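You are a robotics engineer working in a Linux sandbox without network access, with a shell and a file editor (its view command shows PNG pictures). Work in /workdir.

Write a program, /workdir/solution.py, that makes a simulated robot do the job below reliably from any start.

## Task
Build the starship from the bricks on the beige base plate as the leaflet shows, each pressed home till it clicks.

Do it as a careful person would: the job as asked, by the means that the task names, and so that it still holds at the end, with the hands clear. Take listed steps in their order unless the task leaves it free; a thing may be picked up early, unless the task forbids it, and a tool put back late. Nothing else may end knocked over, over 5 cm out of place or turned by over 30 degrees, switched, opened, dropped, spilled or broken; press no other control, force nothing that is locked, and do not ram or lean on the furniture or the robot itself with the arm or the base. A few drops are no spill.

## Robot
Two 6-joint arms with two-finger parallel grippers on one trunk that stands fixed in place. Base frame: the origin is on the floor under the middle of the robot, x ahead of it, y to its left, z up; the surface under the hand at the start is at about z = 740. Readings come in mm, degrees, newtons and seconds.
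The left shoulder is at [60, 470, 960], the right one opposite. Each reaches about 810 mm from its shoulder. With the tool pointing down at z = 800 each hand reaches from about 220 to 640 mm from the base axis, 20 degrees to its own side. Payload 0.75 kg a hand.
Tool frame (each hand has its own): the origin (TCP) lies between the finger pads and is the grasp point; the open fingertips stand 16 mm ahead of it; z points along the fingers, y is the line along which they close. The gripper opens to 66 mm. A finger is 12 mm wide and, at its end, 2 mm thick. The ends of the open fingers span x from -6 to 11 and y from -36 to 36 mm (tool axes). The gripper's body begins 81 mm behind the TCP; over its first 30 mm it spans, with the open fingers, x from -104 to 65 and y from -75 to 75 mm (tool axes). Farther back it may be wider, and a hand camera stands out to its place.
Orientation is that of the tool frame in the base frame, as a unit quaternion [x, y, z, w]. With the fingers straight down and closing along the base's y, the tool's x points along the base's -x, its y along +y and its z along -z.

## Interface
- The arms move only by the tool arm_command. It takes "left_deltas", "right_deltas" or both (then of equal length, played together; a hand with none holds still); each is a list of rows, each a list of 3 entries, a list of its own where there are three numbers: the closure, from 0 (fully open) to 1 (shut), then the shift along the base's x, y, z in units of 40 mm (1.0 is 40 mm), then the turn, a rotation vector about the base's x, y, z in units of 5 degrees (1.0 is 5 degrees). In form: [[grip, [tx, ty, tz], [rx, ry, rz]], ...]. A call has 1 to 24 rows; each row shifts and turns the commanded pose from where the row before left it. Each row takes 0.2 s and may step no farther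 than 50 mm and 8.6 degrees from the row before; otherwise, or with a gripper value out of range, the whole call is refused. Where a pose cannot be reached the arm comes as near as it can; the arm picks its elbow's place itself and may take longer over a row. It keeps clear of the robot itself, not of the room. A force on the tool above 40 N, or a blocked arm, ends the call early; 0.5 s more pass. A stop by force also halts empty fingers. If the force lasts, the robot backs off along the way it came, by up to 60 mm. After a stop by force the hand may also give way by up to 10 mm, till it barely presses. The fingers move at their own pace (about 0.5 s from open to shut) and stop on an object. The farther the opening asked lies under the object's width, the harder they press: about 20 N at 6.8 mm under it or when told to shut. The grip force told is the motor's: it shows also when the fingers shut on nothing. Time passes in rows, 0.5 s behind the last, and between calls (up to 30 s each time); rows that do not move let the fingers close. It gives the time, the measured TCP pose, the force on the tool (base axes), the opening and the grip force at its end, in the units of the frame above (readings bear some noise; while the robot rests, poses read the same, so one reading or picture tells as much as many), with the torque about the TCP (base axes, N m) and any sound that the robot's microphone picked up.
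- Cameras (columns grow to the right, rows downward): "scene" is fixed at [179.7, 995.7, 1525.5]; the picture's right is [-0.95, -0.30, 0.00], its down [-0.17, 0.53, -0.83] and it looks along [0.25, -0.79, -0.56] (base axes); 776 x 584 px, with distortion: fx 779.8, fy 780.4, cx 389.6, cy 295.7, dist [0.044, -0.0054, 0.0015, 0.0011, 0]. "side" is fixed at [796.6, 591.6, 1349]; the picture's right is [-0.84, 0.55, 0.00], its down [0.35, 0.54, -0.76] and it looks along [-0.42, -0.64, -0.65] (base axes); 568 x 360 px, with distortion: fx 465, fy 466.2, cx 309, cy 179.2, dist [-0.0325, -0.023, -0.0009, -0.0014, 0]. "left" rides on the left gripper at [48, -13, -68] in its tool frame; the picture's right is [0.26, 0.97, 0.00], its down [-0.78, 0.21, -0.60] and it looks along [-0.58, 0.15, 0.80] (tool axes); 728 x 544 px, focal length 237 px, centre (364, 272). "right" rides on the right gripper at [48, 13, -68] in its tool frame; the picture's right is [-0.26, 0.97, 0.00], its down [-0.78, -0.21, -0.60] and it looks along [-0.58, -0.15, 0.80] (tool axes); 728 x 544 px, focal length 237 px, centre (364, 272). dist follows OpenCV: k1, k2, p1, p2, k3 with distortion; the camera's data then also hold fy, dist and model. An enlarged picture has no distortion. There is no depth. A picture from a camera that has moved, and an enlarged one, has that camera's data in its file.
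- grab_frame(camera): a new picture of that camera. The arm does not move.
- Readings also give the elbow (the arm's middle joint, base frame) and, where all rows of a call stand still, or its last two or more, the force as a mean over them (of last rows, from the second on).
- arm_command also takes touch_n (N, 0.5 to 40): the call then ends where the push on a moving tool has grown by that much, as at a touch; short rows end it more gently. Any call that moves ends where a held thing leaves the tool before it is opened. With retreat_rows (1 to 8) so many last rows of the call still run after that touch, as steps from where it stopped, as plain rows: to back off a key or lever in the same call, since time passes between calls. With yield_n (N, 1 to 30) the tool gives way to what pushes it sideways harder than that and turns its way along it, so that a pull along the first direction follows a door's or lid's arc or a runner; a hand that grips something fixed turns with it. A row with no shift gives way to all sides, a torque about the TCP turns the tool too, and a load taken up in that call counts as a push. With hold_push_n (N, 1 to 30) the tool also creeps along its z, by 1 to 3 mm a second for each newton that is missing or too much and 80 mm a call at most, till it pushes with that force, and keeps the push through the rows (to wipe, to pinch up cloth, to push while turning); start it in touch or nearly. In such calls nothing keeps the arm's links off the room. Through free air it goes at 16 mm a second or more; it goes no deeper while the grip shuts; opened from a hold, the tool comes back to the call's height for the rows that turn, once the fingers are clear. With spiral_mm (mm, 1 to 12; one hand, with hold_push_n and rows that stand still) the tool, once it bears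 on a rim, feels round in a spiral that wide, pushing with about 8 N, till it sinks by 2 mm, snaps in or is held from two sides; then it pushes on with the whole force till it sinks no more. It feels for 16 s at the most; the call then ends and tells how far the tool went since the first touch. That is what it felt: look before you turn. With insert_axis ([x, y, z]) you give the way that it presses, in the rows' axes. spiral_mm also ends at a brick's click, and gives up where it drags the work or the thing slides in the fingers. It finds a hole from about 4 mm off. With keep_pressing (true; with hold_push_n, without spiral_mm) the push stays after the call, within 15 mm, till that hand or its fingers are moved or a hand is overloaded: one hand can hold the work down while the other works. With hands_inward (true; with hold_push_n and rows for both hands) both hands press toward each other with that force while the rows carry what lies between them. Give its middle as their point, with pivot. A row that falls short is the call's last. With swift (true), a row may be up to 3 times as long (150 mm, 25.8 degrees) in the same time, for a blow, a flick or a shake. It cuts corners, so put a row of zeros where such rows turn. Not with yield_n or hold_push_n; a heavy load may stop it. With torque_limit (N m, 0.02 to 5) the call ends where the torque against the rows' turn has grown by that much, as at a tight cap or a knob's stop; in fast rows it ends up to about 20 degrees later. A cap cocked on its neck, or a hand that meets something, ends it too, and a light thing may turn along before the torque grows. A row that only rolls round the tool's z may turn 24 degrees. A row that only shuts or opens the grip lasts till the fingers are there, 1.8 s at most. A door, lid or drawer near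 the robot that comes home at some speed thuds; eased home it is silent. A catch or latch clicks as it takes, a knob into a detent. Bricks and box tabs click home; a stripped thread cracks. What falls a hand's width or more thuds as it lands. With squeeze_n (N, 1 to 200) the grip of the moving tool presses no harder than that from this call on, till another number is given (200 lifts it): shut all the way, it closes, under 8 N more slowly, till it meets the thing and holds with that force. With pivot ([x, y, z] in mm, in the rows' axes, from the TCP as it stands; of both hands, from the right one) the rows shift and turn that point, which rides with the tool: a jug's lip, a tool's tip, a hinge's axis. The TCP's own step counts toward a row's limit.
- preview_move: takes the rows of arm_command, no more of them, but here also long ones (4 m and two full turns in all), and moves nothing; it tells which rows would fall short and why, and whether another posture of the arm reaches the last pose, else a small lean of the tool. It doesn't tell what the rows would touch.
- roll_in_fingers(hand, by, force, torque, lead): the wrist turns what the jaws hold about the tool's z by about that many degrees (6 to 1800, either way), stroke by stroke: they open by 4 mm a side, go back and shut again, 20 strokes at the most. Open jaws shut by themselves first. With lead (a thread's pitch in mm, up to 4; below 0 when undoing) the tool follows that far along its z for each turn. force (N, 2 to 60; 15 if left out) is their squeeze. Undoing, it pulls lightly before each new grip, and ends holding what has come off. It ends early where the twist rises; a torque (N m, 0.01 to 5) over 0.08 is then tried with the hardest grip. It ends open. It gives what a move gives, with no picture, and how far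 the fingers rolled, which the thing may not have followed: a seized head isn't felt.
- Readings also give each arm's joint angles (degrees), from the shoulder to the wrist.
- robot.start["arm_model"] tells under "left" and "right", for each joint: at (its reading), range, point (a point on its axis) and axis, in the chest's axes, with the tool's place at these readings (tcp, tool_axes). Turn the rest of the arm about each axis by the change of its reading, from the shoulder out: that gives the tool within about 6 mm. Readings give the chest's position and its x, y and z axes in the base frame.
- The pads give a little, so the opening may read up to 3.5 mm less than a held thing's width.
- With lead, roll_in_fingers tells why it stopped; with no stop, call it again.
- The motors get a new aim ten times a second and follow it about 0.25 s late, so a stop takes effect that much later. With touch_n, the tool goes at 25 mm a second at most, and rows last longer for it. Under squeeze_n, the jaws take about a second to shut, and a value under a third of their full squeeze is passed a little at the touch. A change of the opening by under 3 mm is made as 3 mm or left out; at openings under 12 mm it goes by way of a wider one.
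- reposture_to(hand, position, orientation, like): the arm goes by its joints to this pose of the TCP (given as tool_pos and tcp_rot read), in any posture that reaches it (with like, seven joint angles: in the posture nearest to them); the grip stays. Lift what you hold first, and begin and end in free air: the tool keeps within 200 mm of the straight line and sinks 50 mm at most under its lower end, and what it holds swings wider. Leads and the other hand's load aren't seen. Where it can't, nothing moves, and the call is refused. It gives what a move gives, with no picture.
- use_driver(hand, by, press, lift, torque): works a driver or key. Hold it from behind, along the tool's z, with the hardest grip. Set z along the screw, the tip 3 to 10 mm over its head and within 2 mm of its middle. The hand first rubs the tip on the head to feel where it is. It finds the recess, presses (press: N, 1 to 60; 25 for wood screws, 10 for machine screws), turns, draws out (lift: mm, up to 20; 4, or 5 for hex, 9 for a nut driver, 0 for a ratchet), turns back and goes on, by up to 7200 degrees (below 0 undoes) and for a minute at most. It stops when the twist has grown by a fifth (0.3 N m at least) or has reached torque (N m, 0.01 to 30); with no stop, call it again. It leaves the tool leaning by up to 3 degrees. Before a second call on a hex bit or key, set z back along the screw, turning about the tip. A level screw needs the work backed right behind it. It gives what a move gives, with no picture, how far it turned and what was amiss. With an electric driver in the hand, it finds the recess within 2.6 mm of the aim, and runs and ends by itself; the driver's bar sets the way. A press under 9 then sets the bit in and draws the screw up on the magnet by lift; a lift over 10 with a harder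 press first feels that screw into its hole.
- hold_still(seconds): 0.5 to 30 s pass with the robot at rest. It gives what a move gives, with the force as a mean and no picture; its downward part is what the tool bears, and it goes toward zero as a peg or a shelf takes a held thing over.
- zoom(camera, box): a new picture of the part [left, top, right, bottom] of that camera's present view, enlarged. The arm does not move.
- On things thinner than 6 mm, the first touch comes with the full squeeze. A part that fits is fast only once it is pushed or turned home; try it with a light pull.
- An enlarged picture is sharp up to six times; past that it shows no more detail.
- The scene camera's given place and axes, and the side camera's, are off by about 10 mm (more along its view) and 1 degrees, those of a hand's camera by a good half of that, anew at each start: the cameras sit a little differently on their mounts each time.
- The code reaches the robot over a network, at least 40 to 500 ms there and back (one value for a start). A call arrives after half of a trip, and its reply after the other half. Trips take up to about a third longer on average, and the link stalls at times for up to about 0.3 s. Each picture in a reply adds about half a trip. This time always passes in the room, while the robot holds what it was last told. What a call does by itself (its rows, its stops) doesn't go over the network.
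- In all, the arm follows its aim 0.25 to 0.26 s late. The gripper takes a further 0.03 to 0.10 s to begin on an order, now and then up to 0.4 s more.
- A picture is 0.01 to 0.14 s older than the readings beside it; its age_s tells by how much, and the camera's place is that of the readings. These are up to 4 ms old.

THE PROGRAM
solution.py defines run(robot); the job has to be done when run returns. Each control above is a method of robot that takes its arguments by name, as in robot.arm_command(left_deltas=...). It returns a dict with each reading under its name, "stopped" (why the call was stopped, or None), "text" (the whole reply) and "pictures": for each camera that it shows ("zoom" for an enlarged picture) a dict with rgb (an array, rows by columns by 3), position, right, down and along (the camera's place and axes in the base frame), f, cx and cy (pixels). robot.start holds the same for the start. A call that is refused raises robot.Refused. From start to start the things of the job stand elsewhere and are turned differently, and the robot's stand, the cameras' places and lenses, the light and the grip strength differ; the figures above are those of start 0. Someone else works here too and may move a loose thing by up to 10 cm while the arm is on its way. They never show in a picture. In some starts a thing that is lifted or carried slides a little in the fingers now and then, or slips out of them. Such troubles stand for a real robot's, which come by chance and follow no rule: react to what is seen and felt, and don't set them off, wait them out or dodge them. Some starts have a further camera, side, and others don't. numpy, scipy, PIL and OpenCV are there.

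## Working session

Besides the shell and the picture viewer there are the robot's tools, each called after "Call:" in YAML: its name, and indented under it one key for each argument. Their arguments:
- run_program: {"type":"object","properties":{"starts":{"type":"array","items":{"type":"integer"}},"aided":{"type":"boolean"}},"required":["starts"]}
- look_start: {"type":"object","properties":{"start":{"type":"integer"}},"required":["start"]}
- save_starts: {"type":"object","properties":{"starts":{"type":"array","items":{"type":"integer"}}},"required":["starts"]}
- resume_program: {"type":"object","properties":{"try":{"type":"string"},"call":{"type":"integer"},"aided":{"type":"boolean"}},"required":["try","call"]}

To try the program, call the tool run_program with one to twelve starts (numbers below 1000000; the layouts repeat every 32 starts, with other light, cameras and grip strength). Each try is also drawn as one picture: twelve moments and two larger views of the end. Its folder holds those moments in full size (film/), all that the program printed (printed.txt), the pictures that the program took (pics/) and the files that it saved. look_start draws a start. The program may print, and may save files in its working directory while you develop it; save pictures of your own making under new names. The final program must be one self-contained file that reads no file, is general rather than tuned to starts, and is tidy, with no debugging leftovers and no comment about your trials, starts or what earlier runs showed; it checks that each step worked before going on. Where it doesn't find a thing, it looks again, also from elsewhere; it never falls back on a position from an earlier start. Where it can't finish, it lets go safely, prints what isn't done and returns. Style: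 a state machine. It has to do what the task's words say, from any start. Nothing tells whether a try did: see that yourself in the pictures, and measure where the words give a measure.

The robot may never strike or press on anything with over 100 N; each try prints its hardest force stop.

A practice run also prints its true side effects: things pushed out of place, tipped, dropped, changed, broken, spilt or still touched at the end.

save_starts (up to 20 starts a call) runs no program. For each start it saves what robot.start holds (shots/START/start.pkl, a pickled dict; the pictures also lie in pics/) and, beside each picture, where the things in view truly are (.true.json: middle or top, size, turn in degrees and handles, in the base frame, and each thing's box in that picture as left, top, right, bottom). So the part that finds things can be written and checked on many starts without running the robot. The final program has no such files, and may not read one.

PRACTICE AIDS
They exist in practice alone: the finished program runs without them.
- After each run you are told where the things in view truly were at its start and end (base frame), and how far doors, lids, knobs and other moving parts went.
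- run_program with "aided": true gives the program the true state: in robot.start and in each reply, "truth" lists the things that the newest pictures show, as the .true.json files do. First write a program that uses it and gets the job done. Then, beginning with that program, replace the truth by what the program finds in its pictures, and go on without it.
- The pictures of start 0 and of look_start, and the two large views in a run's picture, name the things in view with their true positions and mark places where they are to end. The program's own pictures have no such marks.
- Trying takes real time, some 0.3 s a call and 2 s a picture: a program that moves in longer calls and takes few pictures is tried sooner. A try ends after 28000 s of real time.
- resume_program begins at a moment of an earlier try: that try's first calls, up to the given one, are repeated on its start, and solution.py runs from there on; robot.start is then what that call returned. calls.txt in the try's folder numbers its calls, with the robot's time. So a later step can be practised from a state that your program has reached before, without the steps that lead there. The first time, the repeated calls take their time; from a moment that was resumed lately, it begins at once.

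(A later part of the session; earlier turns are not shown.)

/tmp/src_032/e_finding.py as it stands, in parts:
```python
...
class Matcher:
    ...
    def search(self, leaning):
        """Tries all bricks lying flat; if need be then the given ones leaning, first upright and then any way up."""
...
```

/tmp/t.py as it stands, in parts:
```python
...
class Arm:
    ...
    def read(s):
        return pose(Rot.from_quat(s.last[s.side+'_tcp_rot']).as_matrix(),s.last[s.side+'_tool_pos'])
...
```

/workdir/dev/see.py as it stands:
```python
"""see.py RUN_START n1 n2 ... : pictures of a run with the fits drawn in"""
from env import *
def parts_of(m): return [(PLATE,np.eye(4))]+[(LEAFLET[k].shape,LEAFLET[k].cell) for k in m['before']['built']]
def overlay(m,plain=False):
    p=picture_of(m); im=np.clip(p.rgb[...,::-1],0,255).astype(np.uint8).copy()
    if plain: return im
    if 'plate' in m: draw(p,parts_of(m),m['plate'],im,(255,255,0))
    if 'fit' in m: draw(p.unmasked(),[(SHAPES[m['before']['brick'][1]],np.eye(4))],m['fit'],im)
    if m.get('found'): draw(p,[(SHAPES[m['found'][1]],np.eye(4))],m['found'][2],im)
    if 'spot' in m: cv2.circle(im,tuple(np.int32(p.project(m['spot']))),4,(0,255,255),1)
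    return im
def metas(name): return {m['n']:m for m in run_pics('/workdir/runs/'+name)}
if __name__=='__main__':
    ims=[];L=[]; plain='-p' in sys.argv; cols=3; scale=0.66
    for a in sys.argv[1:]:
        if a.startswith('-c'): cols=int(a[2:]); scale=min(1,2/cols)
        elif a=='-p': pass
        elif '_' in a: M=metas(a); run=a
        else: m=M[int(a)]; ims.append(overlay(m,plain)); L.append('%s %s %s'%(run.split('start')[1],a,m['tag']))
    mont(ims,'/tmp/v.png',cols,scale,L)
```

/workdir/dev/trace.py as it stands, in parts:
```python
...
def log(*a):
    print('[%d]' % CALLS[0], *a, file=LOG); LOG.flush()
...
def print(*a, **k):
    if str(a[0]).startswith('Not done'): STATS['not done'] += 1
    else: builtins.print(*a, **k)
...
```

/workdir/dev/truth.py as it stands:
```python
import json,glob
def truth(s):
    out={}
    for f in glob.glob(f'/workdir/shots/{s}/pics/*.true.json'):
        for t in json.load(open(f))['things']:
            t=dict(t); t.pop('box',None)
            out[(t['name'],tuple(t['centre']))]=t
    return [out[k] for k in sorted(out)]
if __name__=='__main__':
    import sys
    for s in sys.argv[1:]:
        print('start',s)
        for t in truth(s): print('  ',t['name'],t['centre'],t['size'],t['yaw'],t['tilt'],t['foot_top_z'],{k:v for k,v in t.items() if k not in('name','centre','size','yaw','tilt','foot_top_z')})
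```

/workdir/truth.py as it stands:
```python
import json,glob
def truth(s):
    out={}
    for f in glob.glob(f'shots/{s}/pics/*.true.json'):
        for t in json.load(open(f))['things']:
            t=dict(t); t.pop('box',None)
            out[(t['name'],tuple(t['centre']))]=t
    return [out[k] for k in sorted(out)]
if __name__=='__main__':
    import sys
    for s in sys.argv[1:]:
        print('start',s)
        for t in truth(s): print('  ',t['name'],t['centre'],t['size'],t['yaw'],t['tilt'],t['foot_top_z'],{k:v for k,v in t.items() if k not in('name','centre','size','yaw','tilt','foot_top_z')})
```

```bash
cd /workdir; cat > /tmp/he.py <<'E'
import re,glob,collections
C=collections.Counter()
for d in sorted(glob.glob('/workdir/runs/0[23]*_start*')):
    try: calls={int(l.split()[0]):l.split()[-1] for l in open(d+'/calls.txt') if l[0].isdigit()}; L=open(d+'/log.txt').read().split('\n')
    except Exception as e: continue
    if 'resumed' in L[0]: continue
    for i,l in enumerate(L):
        m=re.match(r'\[(\d+)\]\s+HEARD (.*)',l)
        if m:
            n=int(m.group(1)); nxt=[x for x in L[i+1:i+3] if 'text' not in x][0]
            C[(calls.get(n),calls.get(n-1),m.group(2),' '.join(nxt.split()[1:3])[:9] if 'push' in nxt else nxt.split()[1])]+=1
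for k,v in sorted(C.items(),key=str): print(v,k)
E
python3 /tmp/he.py; ls runs/032_start54; grep -n -i "click\|heard" runs/032_start54/printed.txt | head
```

```text
5 ('arm_command', 'arm_command', 'click', 'STOPPED')
1 ('arm_command', 'arm_command', 'click', 'id')
53 ('arm_command', 'arm_command', 'click', 'push 2')
41 ('arm_command', 'arm_command', 'click', 'push 24')
4 ('arm_command', 'arm_command', 'click', 'push 31')
13 ('arm_command', 'arm_command', 'click', 'push 33')
1 ('arm_command', 'arm_command', 'click', 'push 37')
1 ('arm_command', 'arm_command', 'click', 'push 37.0')
1 ('arm_command', 'arm_command', 'click', 'push 8')
1 ('arm_command', 'arm_command', 'click', 'rock20')
1 ('arm_command', 'arm_command', 'click', 'verify')
101 ('arm_command', 'arm_command', 'click', 'wiggle')
1 ('arm_command', 'arm_command', 'click, pop', 'push 0')
1 ('arm_command', 'arm_command', 'click, pop, click', 'push 2')
3 ('arm_command', 'arm_command', 'pop', 'hold')
1 ('arm_command', 'arm_command', 'pop', 'id')
3 ('arm_command', 'arm_command', 'pop', 'push 0')
1 ('arm_command', 'arm_command', 'pop', 'verify')
2 ('arm_command', 'zoom', 'click', 'PECK')
1 ('arm_command', 'zoom', 'click', 'find_plate')
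1 ('arm_command', 'zoom', 'click', 'level')
40 ('arm_command', 'zoom', 'click', 'push 15')
4 ('arm_command', 'zoom', 'click', 'push 2')
35 ('arm_command', 'zoom', 'click', 'push 21')
4 ('arm_command', 'zoom', 'click', 'push 22')
3 ('arm_command', 'zoom', 'click', 'push 28')
1 ('arm_command', 'zoom', 'click', 'push 28.0')
1 ('arm_command', 'zoom', 'click', 'push 31.0')
1 ('arm_command', 'zoom', 'click', 'slide')
1 ('arm_command', 'zoom', 'click, pop', 'push 2')
1 ('arm_command', 'zoom', 'pop', 'PECK')
1 ('arm_command', 'zoom', 'pop', 'built')
1 ('arm_command', 'zoom', 'pop', 'push 2')
2 ('arm_command', 'zoom', 'pop', 'slide')
calls.txt
film
film.png
log.txt
moves.pkl
pics
pics.pkl
printed.txt
scene.pkl
snaps.pkl
solution.py
```

```bash
cd /workdir; cat > /tmp/he2.py <<'E'
import re,glob,collections
for d in sorted(glob.glob('/workdir/runs/032_start*')):
    L=[l for l in open(d+'/log.txt').read().split('\n') if 'text' not in l]; cur=''
    for i,l in enumerate(L):
        if 'GRASP' in l: cur=' '.join(l.split()[3:6])
        m=re.search(r'level +out.*mid h (\S+)',l)
        if m and 'push 15' in ' '.join(L[i+1:i+3]):
            s=[m.group(1)]
            for x in L[i+1:i+40]:
                if 'ACCEPT' in x or 'LAND' in x or 'CHOOSE' in x: s.append(x.split()[1][:4]); break
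                k=re.search(r'(press|verify) +out.*mid h (\S+)',x)
                if k: s.append(k.group(1)[0]+k.group(2))
                elif 'HEARD' in x: s.append('*' if 'pop' not in x else 'POP')
                elif 'push' in x and 'push 0' not in x: s.append('P'+x.split()[2])
                elif 'wiggle' in x: s.append('~')
            hs=[float(t[1:]) for t in s if re.match(r'p-?\d',t)]
            if hs and min(hs)<float(s[0])-0.55: print(d[-2:],cur.ljust(18),' '.join(s))
E
python3 /tmp/he2.py
```

```text
t0 red 2x2 slope      1.24 P15 p1.01 P21 p0.55 P2 v-0.14 * P24 v-0.12 ACCE
t0 white 2x2 slope    1.19 P15 p1.20 P21 p-0.38 POP P2 v0.50 P24 * ~ v0.20 P33 ~ v0.05 P24 ~ v0.33 P24 ~
21 red 2x2 slope      1.01 P15 p0.33 P21 p2.13 P2 LAND
21 red 2x2 slope      0.83 P15 p0.27 * P21 p-0.07 P2 v-0.81 P24 ~ P33 ~ v-0.72 P33 ~ P46 v-0.86 P24 ~ v-0.58 P24 ~
21 grey 2x6 for       1.30 P15 p0.71 P2 v1.74 P24 * ~ v0.09 ACCE
21 white 2x2 slope    1.73 P15 p1.56 P21 p0.63 P2 v2.89 P24 * ~ v3.44 ACCE
21 red 2x2 slope      1.11 P15 p1.05 P21 p-0.04 P2 v0.60 * P24 v0.55 ACCE
21 red 2x2 slope      0.64 P15 p-0.16 * P21 P2 v0.85 P24 ~ P33 ~ v0.24 ACCE
33 red 2x2 slope      0.83 P15 p0.79 P21 p0.14 POP P2 v0.54 P24 ~ P33 * ~ v1.43 ACCE
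41 red 2x2 slope      0.67 P15 p-0.08 P21 p-0.12 P2 v-0.28 * P24 v-0.36 ACCE
41 black round for    0.51 P15 p0.46 P21 p-0.26 P2 v1.60 * P24 v1.05 ACCE
41 blue 2x2 slope     0.92 P15 p0.36 * P21 P2 v1.77 ACCE
41 red 2x2 slope      1.21 P15 p1.16 P21 p0.32 P2 v0.12 * P24 v0.14 ACCE
43 black round for    0.68 P15 p0.82 P21 p0.07 P2 v0.79 * P24 v0.18 ACCE
43 blue 2x2 slope     1.49 P15 p1.41 P21 p0.32 * P2 v2.64 ACCE
43 white 2x3 slope    1.39 P15 p1.37 P21 p0.48 P2 v2.45 P24 * ~ v2.28 ACCE
44 red 2x2 slope      0.99 P15 p0.03 * P21 P2 v-0.42 ACCE
44 black round for    0.05 P15 p-0.54 P21 p-0.62 P2 v0.99 P24 * ~ v1.01 ACCE
45 white 2x3 slope    1.19 P15 p1.10 P21 p0.43 P2 v3.07 * P24 v3.36 ACCE
45 white 2x2 slope    1.01 P15 p1.14 P21 p0.24 P2 v2.48 P24 * ~ v1.03 ACCE
45 black round for    0.73 P15 p0.08 P21 p0.52 P2 * v0.15 ACCE
47 white 2x3 slope    1.06 P15 p0.18 P2 v3.71 * P24 v3.10 ACCE
47 red 2x2 slope      1.23 P15 p0.60 * P21 P2 v-0.90 ACCE
47 grey 2x6 for       1.38 P15 p0.75 P2 v0.65 P24 * ~ v0.03 ACCE
50 dark grey 2x4      1.11 P15 p0.99 P21 p0.47 P2 v-0.70 P24 * ~ v-0.43 ACCE
50 white 2x3 slope    1.05 P15 p0.92 P21 p0.31 P2 v1.92 P24 ~ P33 ~ v1.66 * P33 v1.40 ACCE
50 white 2x2 slope    1.32 P15 p-0.27 P2 v1.02 * P24 v0.23 ACCE
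50 black round for    0.65 P15 p0.09 P21 p-0.69 P2 v0.05 * P24 v-0.78 ACCE
50 blue 2x2 slope     0.70 P15 p-0.30 P21 p-0.44 P2 v1.66 P24 * ~ v1.35 ACCE
50 red 2x2 slope      0.56 P15 p-0.26 P21 p-0.34 P2 v-0.94 P24 * ~ v-1.19 ACCE
54 white 2x3 slope    1.26 P15 p1.21 P21 p0.14 P2 v1.15 * P24 v1.03 ACCE
54 white 2x2 slope    1.11 P15 p0.23 P21 p-0.09 * P2 v0.44 ACCE
54 black round for    0.53 P15 p0.48 P21 p-0.41 P2 v0.84 * P24 v0.81 ACCE
54 red 2x2 slope      1.20 P15 p0.26 P21 p0.22 P2 v0.38 P24 ~ P33 ~ v0.00 P33 ~ P46 v0.30 CHOO
54 red 2x2 slope      0.60 P15 p-0.09 * P21 p0.17 P2 v0.35 P24 ~ P33 ~ v0.29 P33 ~ P46 v0.25 P24 ~ v0.12 P24 ~
54 white 2x3 slope    1.21 P15 p1.19 P21 p0.52 P2 v1.17 P24 * ~ v1.12 ACCE
58 white 2x3 slope    0.98 P15 p0.97 P21 p0.11 P2 v1.57 * P24 v1.92 ACCE
58 black 2x2 for      0.67 P15 p-0.23 * P21 P2 v0.64 ACCE
58 red 2x2 slope      0.86 P15 p0.67 P21 p-0.13 P2 v0.42 P24 * ~ v0.93 ACCE
```

```bash
cd /workdir; python3 dev/truth.py 44 2>/dev/null | head -30; grep -n "home\|SEARCH\|LOST t\|2x3 slope" runs/032_start44/log.txt | cut -c1-200 | head -60
```

```text
start 44
60:[103]    id 103 [ 313. -296.  746.] white 2x3 slope 0.76 [-7.1  5.6 -1.1] down [-0.  0. -1.] 1.8s
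62:[107]    id 107 [615. -66. 746.] white 2x3 slope 0.68 [  3.8 -17.    6.4] down [ 0.3 -0.4 -0.8] 4.6s
64:[107]    home [0. 0. 0. 0. 0. 0.] cost 1.3 missing []
143:[219] INSPECT t=425 white 2x3 slope for 3 at [ 305. -291.  745.]: right cost 5.3 tilt 10 heading 144 twist 0 opening 24
144:[222]    id 222 [ 305. -291.  745.] white 2x3 slope 0.63 [-0.1 -0.8  0.4] down [ 0.  0. -1.] 4.2s
145:[222] GRASP t=434 white 2x3 slope for 3 at [ 305. -291.  745.]: right cost 5.3 tilt 9 heading 144 twist 0 opening 24 corr [ 0.2 -0.2  0.4]
227:[338]    id 338 [ 504. -187.  754.] white 2x3 slope 0.73 [0.4 0.3 0.1] down [-0.  0. -1.] 1.3s
229:[338] INSPECT t=593 white 2x3 slope for 3 at [ 504. -187.  754.]: right cost 7.2 tilt 10 heading 15 twist 0 opening 24
230:[340]    id 340 [ 504. -187.  754.] white 2x3 slope 0.77 [-0.1 -0.   0.4] down [-0. -0. -1.] 1.2s
231:[340] GRASP t=597 white 2x3 slope for 3 at [ 504. -187.  754.]: right cost 7.3 tilt 9 heading 15 twist 0 opening 24 corr [-0.2 -0.   0.4]
838:[1273] LOST t=2034 
857:[1303] LOST t=2102 
890:[1351] SEARCH t=2188 
899:[1381] SEARCH t=2251 
909:[1413]    id 1413 [619. -83. 751.] white 2x3 slope 0.66 [ 2.1 -1.1 -0.5] down [ 0.3 -0.4 -0.9] 4.7s
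911:[1413] SEARCH t=2324 
922:[1445] SEARCH t=2396 
930:[1477]    id 1477 [622. -84. 751.] white 2x3 slope 0.73 [-1.4  0.7 -0.1] down [ 0.3 -0.4 -0.9] 2.3s
932:[1477] SEARCH t=2467 
940:[1507] SEARCH t=2532 
```

```bash
cd /workdir; cat dev/flip2.py | head -30; cat dev/snap.py; sed -n 880,945p runs/032_start44/log.txt | grep -v "travel miss" | cut -c1-170; cd dev;  python3 see.py -c3 032_start44 107 1413 1477
```

```text
from env import *
import types
start=pickle.load(open('/workdir/shots/6/start.pkl','rb'))
class R: start=start
arms=[Arm(R,s,Counter()) for s in ('left','right')]
run=sys.argv[1]; sc=Scene(); sc.board,sc.rim,sc.clutter,sc.ground,sc.board_corners=pickle.load(open(f'/workdir/runs/{run}/scene.pkl','rb'))
st=[m for m in pickle.load(open(f'/workdir/runs/{run}/pics.pkl','rb')) if m['tag']=='inspect'][0]['before']
sc.plate=st['plate']; others=[Brick(c,SHAPES[n],p) for c,n,p in st['bricks']]
pl=Planner(sc,arms); rng=np.random.default_rng(int(sys.argv[2]))
def tilt_of(T): return np.degrees(np.arctan2(-T[2, 0], -T[2, 2]))
for trial in range(14):
    part=LEAFLET[rng.integers(19)] if trial%2 else LEAFLET[[2,5,11][trial%3]]; s=part.shape; downs=resting_downs(s); down=downs[rng.integers(1,len(downs))] if trial%2 else downs[-1]
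    old=others[rng.integers(len(others))]; sc.bricks=[o for o in others if o is not old]; sc.built=[p for p in LEAFLET if p.step<part.step]
    b=Brick(part.colour,s,pose(turn(Z*rng.uniform(0,360))@turn_onto(down,-Z),old.pose[:3,3]+Z*10)); b.pose=sc.fallen(b); sc.bricks.append(b)
    line='%s %s at %s:'%(s.name,down.round(1),b.pose[:2,3].round()); t=time.time()
    for k in range(6):
        p=pl.picking(b,part)
        if p.cost==np.inf: line+=' INF'; break
        line+=' | %s%.0f%s T%d'%(p.arm.side[0],p.cost,'!'*int(p.cramped),tilt_of(b.pose@p.askew))
        sc.bricks.remove(b); held=inverse(p.held); c=pl.placing(p.arm,p.held[None],part)[0][0]; p.arm.opening=15
        c2,T=pl.setting_down(p.arm,b,held,part)
        if not(c>SET_DOWN and c>c2): line+=' place %.0f'%c; break
        b.pose=T@held; fall=sc.relief(T[:3,3]).drop(apply(b.pose,s.extremes)); b.pose=sc.fallen(b); b.moves+=1; sc.bricks.append(b)
        line+=' >%.0f T%d h%.0f %s'%(c2,tilt_of(T),fall,(-b.pose[2,:3]).round(1))
    print(line,'%.1fs'%(time.time()-t))


# ---- development only: snapshots of the state, for resuming ----
import io, zlib, base64, pickle
BIG = ('ground', 'board', 'rim', 'clutter')
def freeze(b):
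    special = {id(b.arm.robot): ('robot',), id(PLATE): ('plate',), **{id(s): ('shape', n) for n, s in SHAPES.items()}, **{id(p): ('part', k) for k, p in enumerate(LEAFLET)},
               **{id(getattr(b.scene, n)): ('big', n) for n in BIG if getattr(b.scene, n) is not None}, **{id(a.lens.rgb): ('rgb', a.lens.rgb.shape) for a in b.arms},
               **{id(a.lens.free): ('free', a.lens.free.shape) for a in b.arms}, **{id(a.reply): ('reply',) for a in b.arms}}
    class P(pickle.Pickler):
        def persistent_id(self, o):
            if isinstance(o, type) and globals().get(o.__name__) is o and o is not Counter: return ('cls', o.__name__)
            return special.get(id(o))
    f = io.BytesIO(); P(f, 4).dump(b); return f.getvalue()
def thaw(data, big, robot):
    class U(pickle.Unpickler):
        def persistent_load(self, p):
            k = p[0]
            return (robot if k == 'robot' else PLATE if k == 'plate' else SHAPES[p[1]] if k == 'shape' else LEAFLET[p[1]] if k == 'part' else big[p[1]] if k == 'big' else
                    np.zeros(p[1], np.uint8) if k == 'rgb' else np.ones(p[1], np.uint8) if k == 'free' else dict(robot.start, stopped=None) if k == 'reply' else globals()[p[1]])
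    return U(io.BytesIO(data)).load()
[1343]    level    out [0.40 0.13] h 0.57 rot [ 0.3 -0.  -0. ] mid h 0.59 mis 0.12 b 0.83 pl 0.63 0.63 [ 0.5 -1.9 -0.3 -0.2] Fz 2.6
[1344]    push 15 F [3.6, 3.0, 12.6]
[1346]    press    out [0.39 0.15] h 0.54 rot [ 0.3 -0.1 -0. ] mid h 0.55 mis 0.10 b 0.83 pl 0.63 0.62 [ 0.1  0.1  0.  -0. ] Fz 12.6
[1347]      HEARD click
[1347]    push 21 F [-1.5, -2.4, 18.4]
[1348]    push 2 F [-5.4, -7.5, -0.3]
[1348] RELEASE t=2184 
[1351]    verify   out [0.19 0.17] h -0.24 rot [ 0.1 -0.2 -0.1] mid h -0.24 mis 0.38 b 0.83 pl 0.65 0.67 [-0.2 -0.5 -0.1  0. ] Fz -4.1
[1351] ACCEPT t=2188 {'click': 1, 'pop': 0}
[1351] CHOOSE t=2188 built 18, loose 1 drift [-5.  14.2 -4.7]
[1351] SEARCH t=2188 
[1353]    find_plate True [ 0.1  0.2  1.5 -0.2 -0.  -0.2]
[1353] SURVEY t=2193 [-0.3  0.1  0.  -0.  -0.3 -1.5] [-1.1  0.1 -0.2  2.8 -0.4  0.5]
[1378] IDENTIFY t=2245 
[1381]    id 1381 [468. -92. 758.] none 1.8s
[1381] CHOOSE t=2251 built 18, loose 1 drift [-4.9 14.4 -4.9]
[1381] SEARCH t=2251 
[1383]    find_plate True [-0.  -0.3  0.1 -0.1 -0.   0. ]
[1383] SURVEY t=2257 [-0.3  0.1  0.  -0.  -0.3 -1.5] [-1.1  0.1 -0.2  2.8 -0.4  0.5]
[1408] IDENTIFY t=2309 
[1411]    id 1411 [468. -91. 758.] none 5.3s
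[1413]    id 1413 [619. -83. 751.] white 2x3 slope 0.66 [ 2.1 -1.1 -0.5] down [ 0.3 -0.4 -0.9] 4.7s
[1413] CHOOSE t=2324 built 18, loose 1 drift [-4.9 14.1 -4.9]
[1413] SEARCH t=2324 
[1415]    find_plate True [-0.  -0.2  0.  -0.   0.   0. ]
[1415] SURVEY t=2333 [-0.3  0.1  0.  -0.  -0.3 -1.5] [-1.1  0.1 -0.2  2.8 -0.4  0.5]
[1440] IDENTIFY t=2385 
[1443]    id 1443 [469. -92. 758.] none 1.4s
[1445]    id 1445 [432. -85. 758.] none 1.9s
[1445] CHOOSE t=2396 built 18, loose 1 drift [-4.9 14.  -4.9]
[1445] SEARCH t=2396 
[1447]    find_plate True [ 0.1  0.3 -0.2  0.  -0.  -0. ]
[1447] SURVEY t=2401 [-0.3  0.1  0.  -0.  -0.3 -1.5] [-1.1  0.1 -0.2  2.8 -0.4  0.5]
[1472] IDENTIFY t=2452 
[1475]    id 1475 [468. -92. 758.] none 5.0s
[1477]    id 1477 [622. -84. 751.] white 2x3 slope 0.73 [-1.4  0.7 -0.1] down [ 0.3 -0.4 -0.9] 2.3s
[1477] CHOOSE t=2467 built 18, loose 1 drift [-4.8 14.2 -4.9]
[1477] SEARCH t=2467 
[1479]    find_plate True [-0.1 -0.1  0.  -0.  -0.   0.1]
[1479] SURVEY t=2473 [-0.3  0.1  0.  -0.  -0.3 -1.5] [-1.1  0.1 -0.2  2.8 -0.4  0.5]
[1504] IDENTIFY t=2526 
[1507]    id 1507 [469. -93. 758.] none 1.8s
[1507] CHOOSE t=2532 built 18, loose 1 drift [-4.9 14.2 -4.8]
[1507] SEARCH t=2532 
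[1507] FINISH t=2532 
[1509] built 18 t=2540 real=6660 grasp=31 missed=0 set_down=13 dropped=0 lost=2 search=6 regrip=2 land=31 hook=84 level=25 press=18 tamp=9 stop=0
[1509] {'reposture_to': 43, 'reposture_to#': 35, 'arm_command': 4449, 'arm_command#': 837, 'zoom': 1549, 'zoom#': 637} cpu 427 22:04:27
```

View /tmp/v.png

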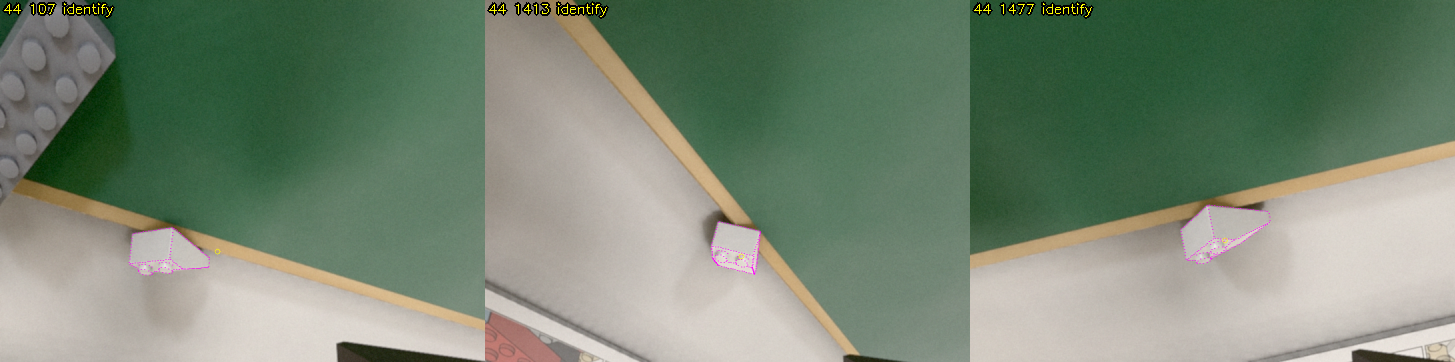

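```bash
cd /workdir; awk -F'[][]' '$2>=1100 && $2<=1400' runs/032_start0/log.txt | grep -v "travel miss\|text\|settle" | cut -c1-190 | head -90
```

```text
[1100]    id 1100 [638. 146. 744.] blue 2x2 slope 0.96 [ 0.4 -0.1 -1.3] down [ 0.6 -0.   0.8] 1.5s
[1100] GRASP t=1652 blue 2x2 slope for 11 at [637. 147. 744.]: left cost 47.4 tilt 34 heading -65 twist 14 opening 28 corr [ 1.  -1.2 -1.3]
[1110]    hold True 0.97 [-3.2 -0.1  2.3  0.4  6.6  0.2] y -0.06 w 14.8 19.7
[1110]    setting_down 39.2 [379.   6. 773.] tilt 25 heading -30
[1110] SET_DOWN t=1664 
[1110]    setting_down 39.2 [379.   6. 773.] tilt 25 heading -30
[1115]    id 1115 [383.   2. 753.] blue 2x2 slope 0.93 [-0.4  0.5  0.1] down [0.6 0.  0.8] 1.4s
[1115] CHOOSE t=1677 built 15, loose 4 drift [ -5.3 -13.2   6.3]
[1115] INSPECT t=1677 blue 2x2 slope for 11 at [383.   2. 753.]: right cost 35.0 tilt -34 heading -45 twist 14 opening 28
[1119]    id 1119 [383.   2. 753.] blue 2x2 slope 0.93 [ 1.2 -0.2 -0.7] down [0.6 0.  0.8] 1.3s
[1119] GRASP t=1688 blue 2x2 slope for 11 at [384.   2. 753.]: right cost 35.2 tilt -35 heading -45 twist 14 opening 28 corr [-0.1 -0.  -0.7]
[1130]    hold True 0.97 [ 0.9 -0.2  1.1  1.2 -1.9  0.7] y -0.21 w 15.1 20.1
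[1130]    setting_down 34.0 [366.   4. 788.] tilt 59 heading 0
[1130] SET_DOWN t=1702 
[1130]    setting_down 34.0 [366.   4. 788.] tilt 59 heading 0
[1135]    id 1135 [383.   6. 754.] none 1.3s
[1135] LOST t=1714 
[1139]    find_plate True [ 0.3  0.1  0.6  0.2 -0.1  0.1]
[1139] SURVEY t=1726 [ 0.2  0.3 -0.2  0.7 -2.2  2.5] [ 0.6  0.4 -0.4 -3.8  0.2  2.3]
[1141] IDENTIFY t=1730 
[1143]    id 1143 [428. 115. 758.] none 4.6s
[1145]    id 1145 [406. 102. 758.] none 4.7s
[1147]    id 1147 [383.   6. 754.] none 3.6s
[1149]    id 1149 [329.   1. 746.] blue 2x2 slope 0.86 [-0.7 -1.7 -1.9] down [0.6 0.  0.8] 1.3s
[1149] CHOOSE t=1755 built 15, loose 4 drift [ -5.1 -13.2   6.4]
[1149] INSPECT t=1755 blue 2x2 slope for 11 at [328.  -0. 744.]: right cost 50.0 tilt 24 heading 67 twist 0 opening 24
[1153]    id 1153 [328.  -0. 744.] blue 2x2 slope 0.95 [0.7 1.1 0.4] down [ 0.7 -0.   0.8] 1.5s
[1153] INSPECT t=1767 blue 2x2 slope for 11 at [329.   1. 744.]: right cost 68.6 tilt 40 heading 22 twist 44 opening 41
[1156]    id 1156 [329.   1. 744.] blue 2x2 slope 0.95 [ 0.1 -0.1 -0.4] down [0.6 0.  0.8] 1.5s
[1156] INSPECT t=1775 blue 2x2 slope for 11 at [328.   1. 744.]: right cost 63.9 tilt 4 heading -157 twist 44 opening 41
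[1159]    id 1159 [328.   1. 744.] blue 2x2 slope 0.96 [-0.6 -0.4 -1. ] down [ 0.6 -0.   0.8] 1.4s
[1159] INSPECT t=1787 blue 2x2 slope for 11 at [328.   0. 744.]: left cost 62.0 tilt 5 heading -157 twist 44 opening 41
[1166]    id 1166 [328.   0. 744.] blue 2x2 slope 0.86 [-1.5 -0.4 -0.8] down [0.6 0.  0.8] 1.3s
[1166] CHOOSE t=1812 built 15, loose 4 drift [ -5.1 -13.2   6.4]
[1166] INSPECT t=1812 blue 2x2 slope for 11 at [327.   0. 744.]: right cost 45.8 tilt 14 heading 67 twist 0 opening 24
[1171]    id 1171 [327.   0. 744.] blue 2x2 slope 0.88 [ 1.4  0.6 -0.1] down [ 0.6 -0.   0.8] 1.5s
[1171] INSPECT t=1829 blue 2x2 slope for 11 at [328.   1. 744.]: right cost 64.0 tilt 4 heading -156 twist 44 opening 41
[1174]    id 1174 [328.   1. 744.] blue 2x2 slope 0.97 [-0.7 -0.4 -0.9] down [ 0.6 -0.   0.8] 1.7s
[1174] INSPECT t=1838 blue 2x2 slope for 11 at [328.   0. 744.]: right cost 51.0 tilt 24 heading 67 twist 0 opening 24
[1177]    id 1177 [328.   0. 744.] blue 2x2 slope 0.95 [0.3 0.7 0.4] down [ 0.7 -0.   0.8] 1.3s
[1177] INSPECT t=1847 blue 2x2 slope for 11 at [329.   1. 744.]: right cost 66.0 tilt 9 heading -157 twist 44 opening 41
[1180]    id 1180 [329.   1. 744.] blue 2x2 slope 0.96 [-0.9 -1.2 -0.9] down [ 0.6 -0.   0.8] 1.4s
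[1180] CHOOSE t=1855 built 15, loose 4 drift [ -5.1 -13.2   6.4]
[1180] INSPECT t=1855 blue 2x2 slope for 11 at [328.   0. 744.]: right cost 49.9 tilt 24 heading 67 twist 0 opening 24
[1183]    id 1183 [328.   0. 744.] blue 2x2 slope 0.93 [0.4 0.6 0.5] down [ 0.7 -0.   0.8] 1.5s
[1183] INSPECT t=1864 blue 2x2 slope for 11 at [329.   1. 744.]: right cost 68.6 tilt 40 heading 22 twist 44 opening 41
[1185]    id 1185 [329.   1. 744.] blue 2x2 slope 0.95 [-0.4 -0.6 -0.3] down [0.6 0.  0.8] 1.5s
[1185] INSPECT t=1871 blue 2x2 slope for 11 at [328.   1. 744.]: right cost 51.0 tilt 24 heading 67 twist 0 opening 24
[1187]    id 1187 [328.   1. 744.] blue 2x2 slope 0.95 [0.2 0.2 0.3] down [ 0.6 -0.   0.8] 1.5s
[1187] INSPECT t=1879 blue 2x2 slope for 11 at [328.   1. 744.]: right cost 64.0 tilt 4 heading -157 twist 44 opening 41
[1190]    id 1190 [328.   1. 744.] blue 2x2 slope 0.96 [-0.7 -0.5 -0.9] down [ 0.6 -0.   0.8] 1.4s
[1190] CHOOSE t=1888 built 15, loose 4 drift [ -5.1 -13.2   6.4]
[1190] INSPECT t=1888 blue 2x2 slope for 11 at [328.   1. 744.]: right cost 62.8 tilt 5 heading -157 twist 44 opening 41
[1192]    id 1192 [328.   1. 744.] blue 2x2 slope 0.97 [-0.5 -0.1 -0.6] down [ 0.6 -0.   0.8] 1.5s
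[1192] INSPECT t=1893 blue 2x2 slope for 11 at [328.   0. 744.]: right cost 51.0 tilt 25 heading 67 twist 0 opening 24
[1195]    id 1195 [328.   0. 744.] blue 2x2 slope 0.95 [0.3 0.4 0.3] down [ 0.6 -0.   0.8] 1.3s
[1195] INSPECT t=1901 blue 2x2 slope for 11 at [329.   1. 744.]: right cost 66.0 tilt 9 heading -157 twist 44 opening 41
[1198]    id 1198 [329.   1. 744.] blue 2x2 slope 0.96 [-0.9 -0.7 -0.9] down [ 0.6 -0.   0.8] 1.6s
[1198] INSPECT t=1910 blue 2x2 slope for 11 at [328.   0. 744.]: right cost 51.0 tilt 25 heading 67 twist 0 opening 24
[1201]    id 1201 [328.   0. 744.] blue 2x2 slope 0.95 [0.1 0.5 0.7] down [ 0.6 -0.   0.8] 1.4s
[1201] CHOOSE t=1919 built 15, loose 4 drift [ -5.1 -13.2   6.4]
[1201] INSPECT t=1919 blue 2x2 slope for 11 at [329.   1. 744.]: right cost 65.0 tilt 10 heading -157 twist 44 opening 41
[1204]    id 1204 [329.   1. 744.] blue 2x2 slope 0.96 [-0.9 -1.2 -0.9] down [ 0.6 -0.   0.8] 1.4s
[1204] INSPECT t=1928 blue 2x2 slope for 11 at [328.   0. 744.]: right cost 51.0 tilt 24 heading 67 twist 0 opening 24
[1207]    id 1207 [328.   0. 744.] blue 2x2 slope 0.93 [0.3 0.8 0.5] down [ 0.7 -0.   0.8] 1.4s
[1207] INSPECT t=1936 blue 2x2 slope for 11 at [329.   1. 744.]: right cost 68.6 tilt 39 heading 23 twist 44 opening 41
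[1210]    id 1210 [329.   1. 744.] blue 2x2 slope 0.96 [-0.2 -0.5 -0.1] down [0.6 0.  0.8] 1.6s
[1210] INSPECT t=1945 blue 2x2 slope for 11 at [328.   1. 744.]: right cost 63.9 tilt 5 heading -157 twist 44 opening 41
[1213]    id 1213 [328.   1. 744.] blue 2x2 slope 0.97 [-0.7 -0.6 -0.9] down [ 0.6 -0.   0.8] 1.5s
[1213] CHOOSE t=1957 built 15, loose 4 drift [ -5.1 -13.2   6.4]
[1213] INSPECT t=1957 blue 2x2 slope for 11 at [328.   0. 744.]: right cost 49.9 tilt 24 heading 67 twist 0 opening 24
[1216]    id 1216 [328.   0. 744.] blue 2x2 slope 0.93 [0.4 0.4 0.2] down [ 0.7 -0.   0.8] 1.4s
[1216] INSPECT t=1966 blue 2x2 slope for 11 at [329.   1. 744.]: right cost 68.6 tilt 40 heading 22 twist 44 opening 41
[1219]    id 1219 [329.   1. 744.] blue 2x2 slope 0.94 [ 0.1 -0.1 -0.3] down [0.6 0.  0.8] 1.3s
[1219] INSPECT t=1974 blue 2x2 slope for 11 at [328.   1. 744.]: right cost 63.9 tilt 4 heading -157 twist 44 opening 41
[1222]    id 1222 [328.   1. 744.] blue 2x2 slope 0.97 [-0.5 -0.2 -1. ] down [ 0.6 -0.   0.8] 1.7s
[1222] INSPECT t=1986 blue 2x2 slope for 11 at [328.   1. 744.]: left cost 62.0 tilt 5 heading -157 twist 44 opening 41
[1229]    id 1229 [328.   1. 744.] blue 2x2 slope 0.83 [-1.4 -0.4 -0.5] down [0.6 0.  0.8] 1.4s
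[1229] CHOOSE t=2011 built 15, loose 4 drift [ -5.1 -13.2   6.4]
[1229] INSPECT t=2011 blue 2x2 slope for 11 at [327.   0. 744.]: right cost 45.8 tilt 14 heading 67 twist 0 opening 24
[1234]    id 1234 [327.   0. 744.] blue 2x2 slope 0.92 [1.5 0.6 0.2] down [ 0.6 -0.   0.8] 1.2s
[1234] Traceback (most recent call last):
[1234] Traceback (most recent call last):
[1234] built 15 t=2028 real=4339 grasp=23 missed=0 set_down=8 dropped=0 lost=1 search=0 regrip=0 land=18 hook=54 level=17 press=15 tamp=22 stop=1
[1234] {'reposture_to': 29, 'reposture_to#': 29, 'arm_command': 3022, 'arm_command#': 752, 'zoom': 810, 'zoom#': 453} cpu 285 21:26:18
```

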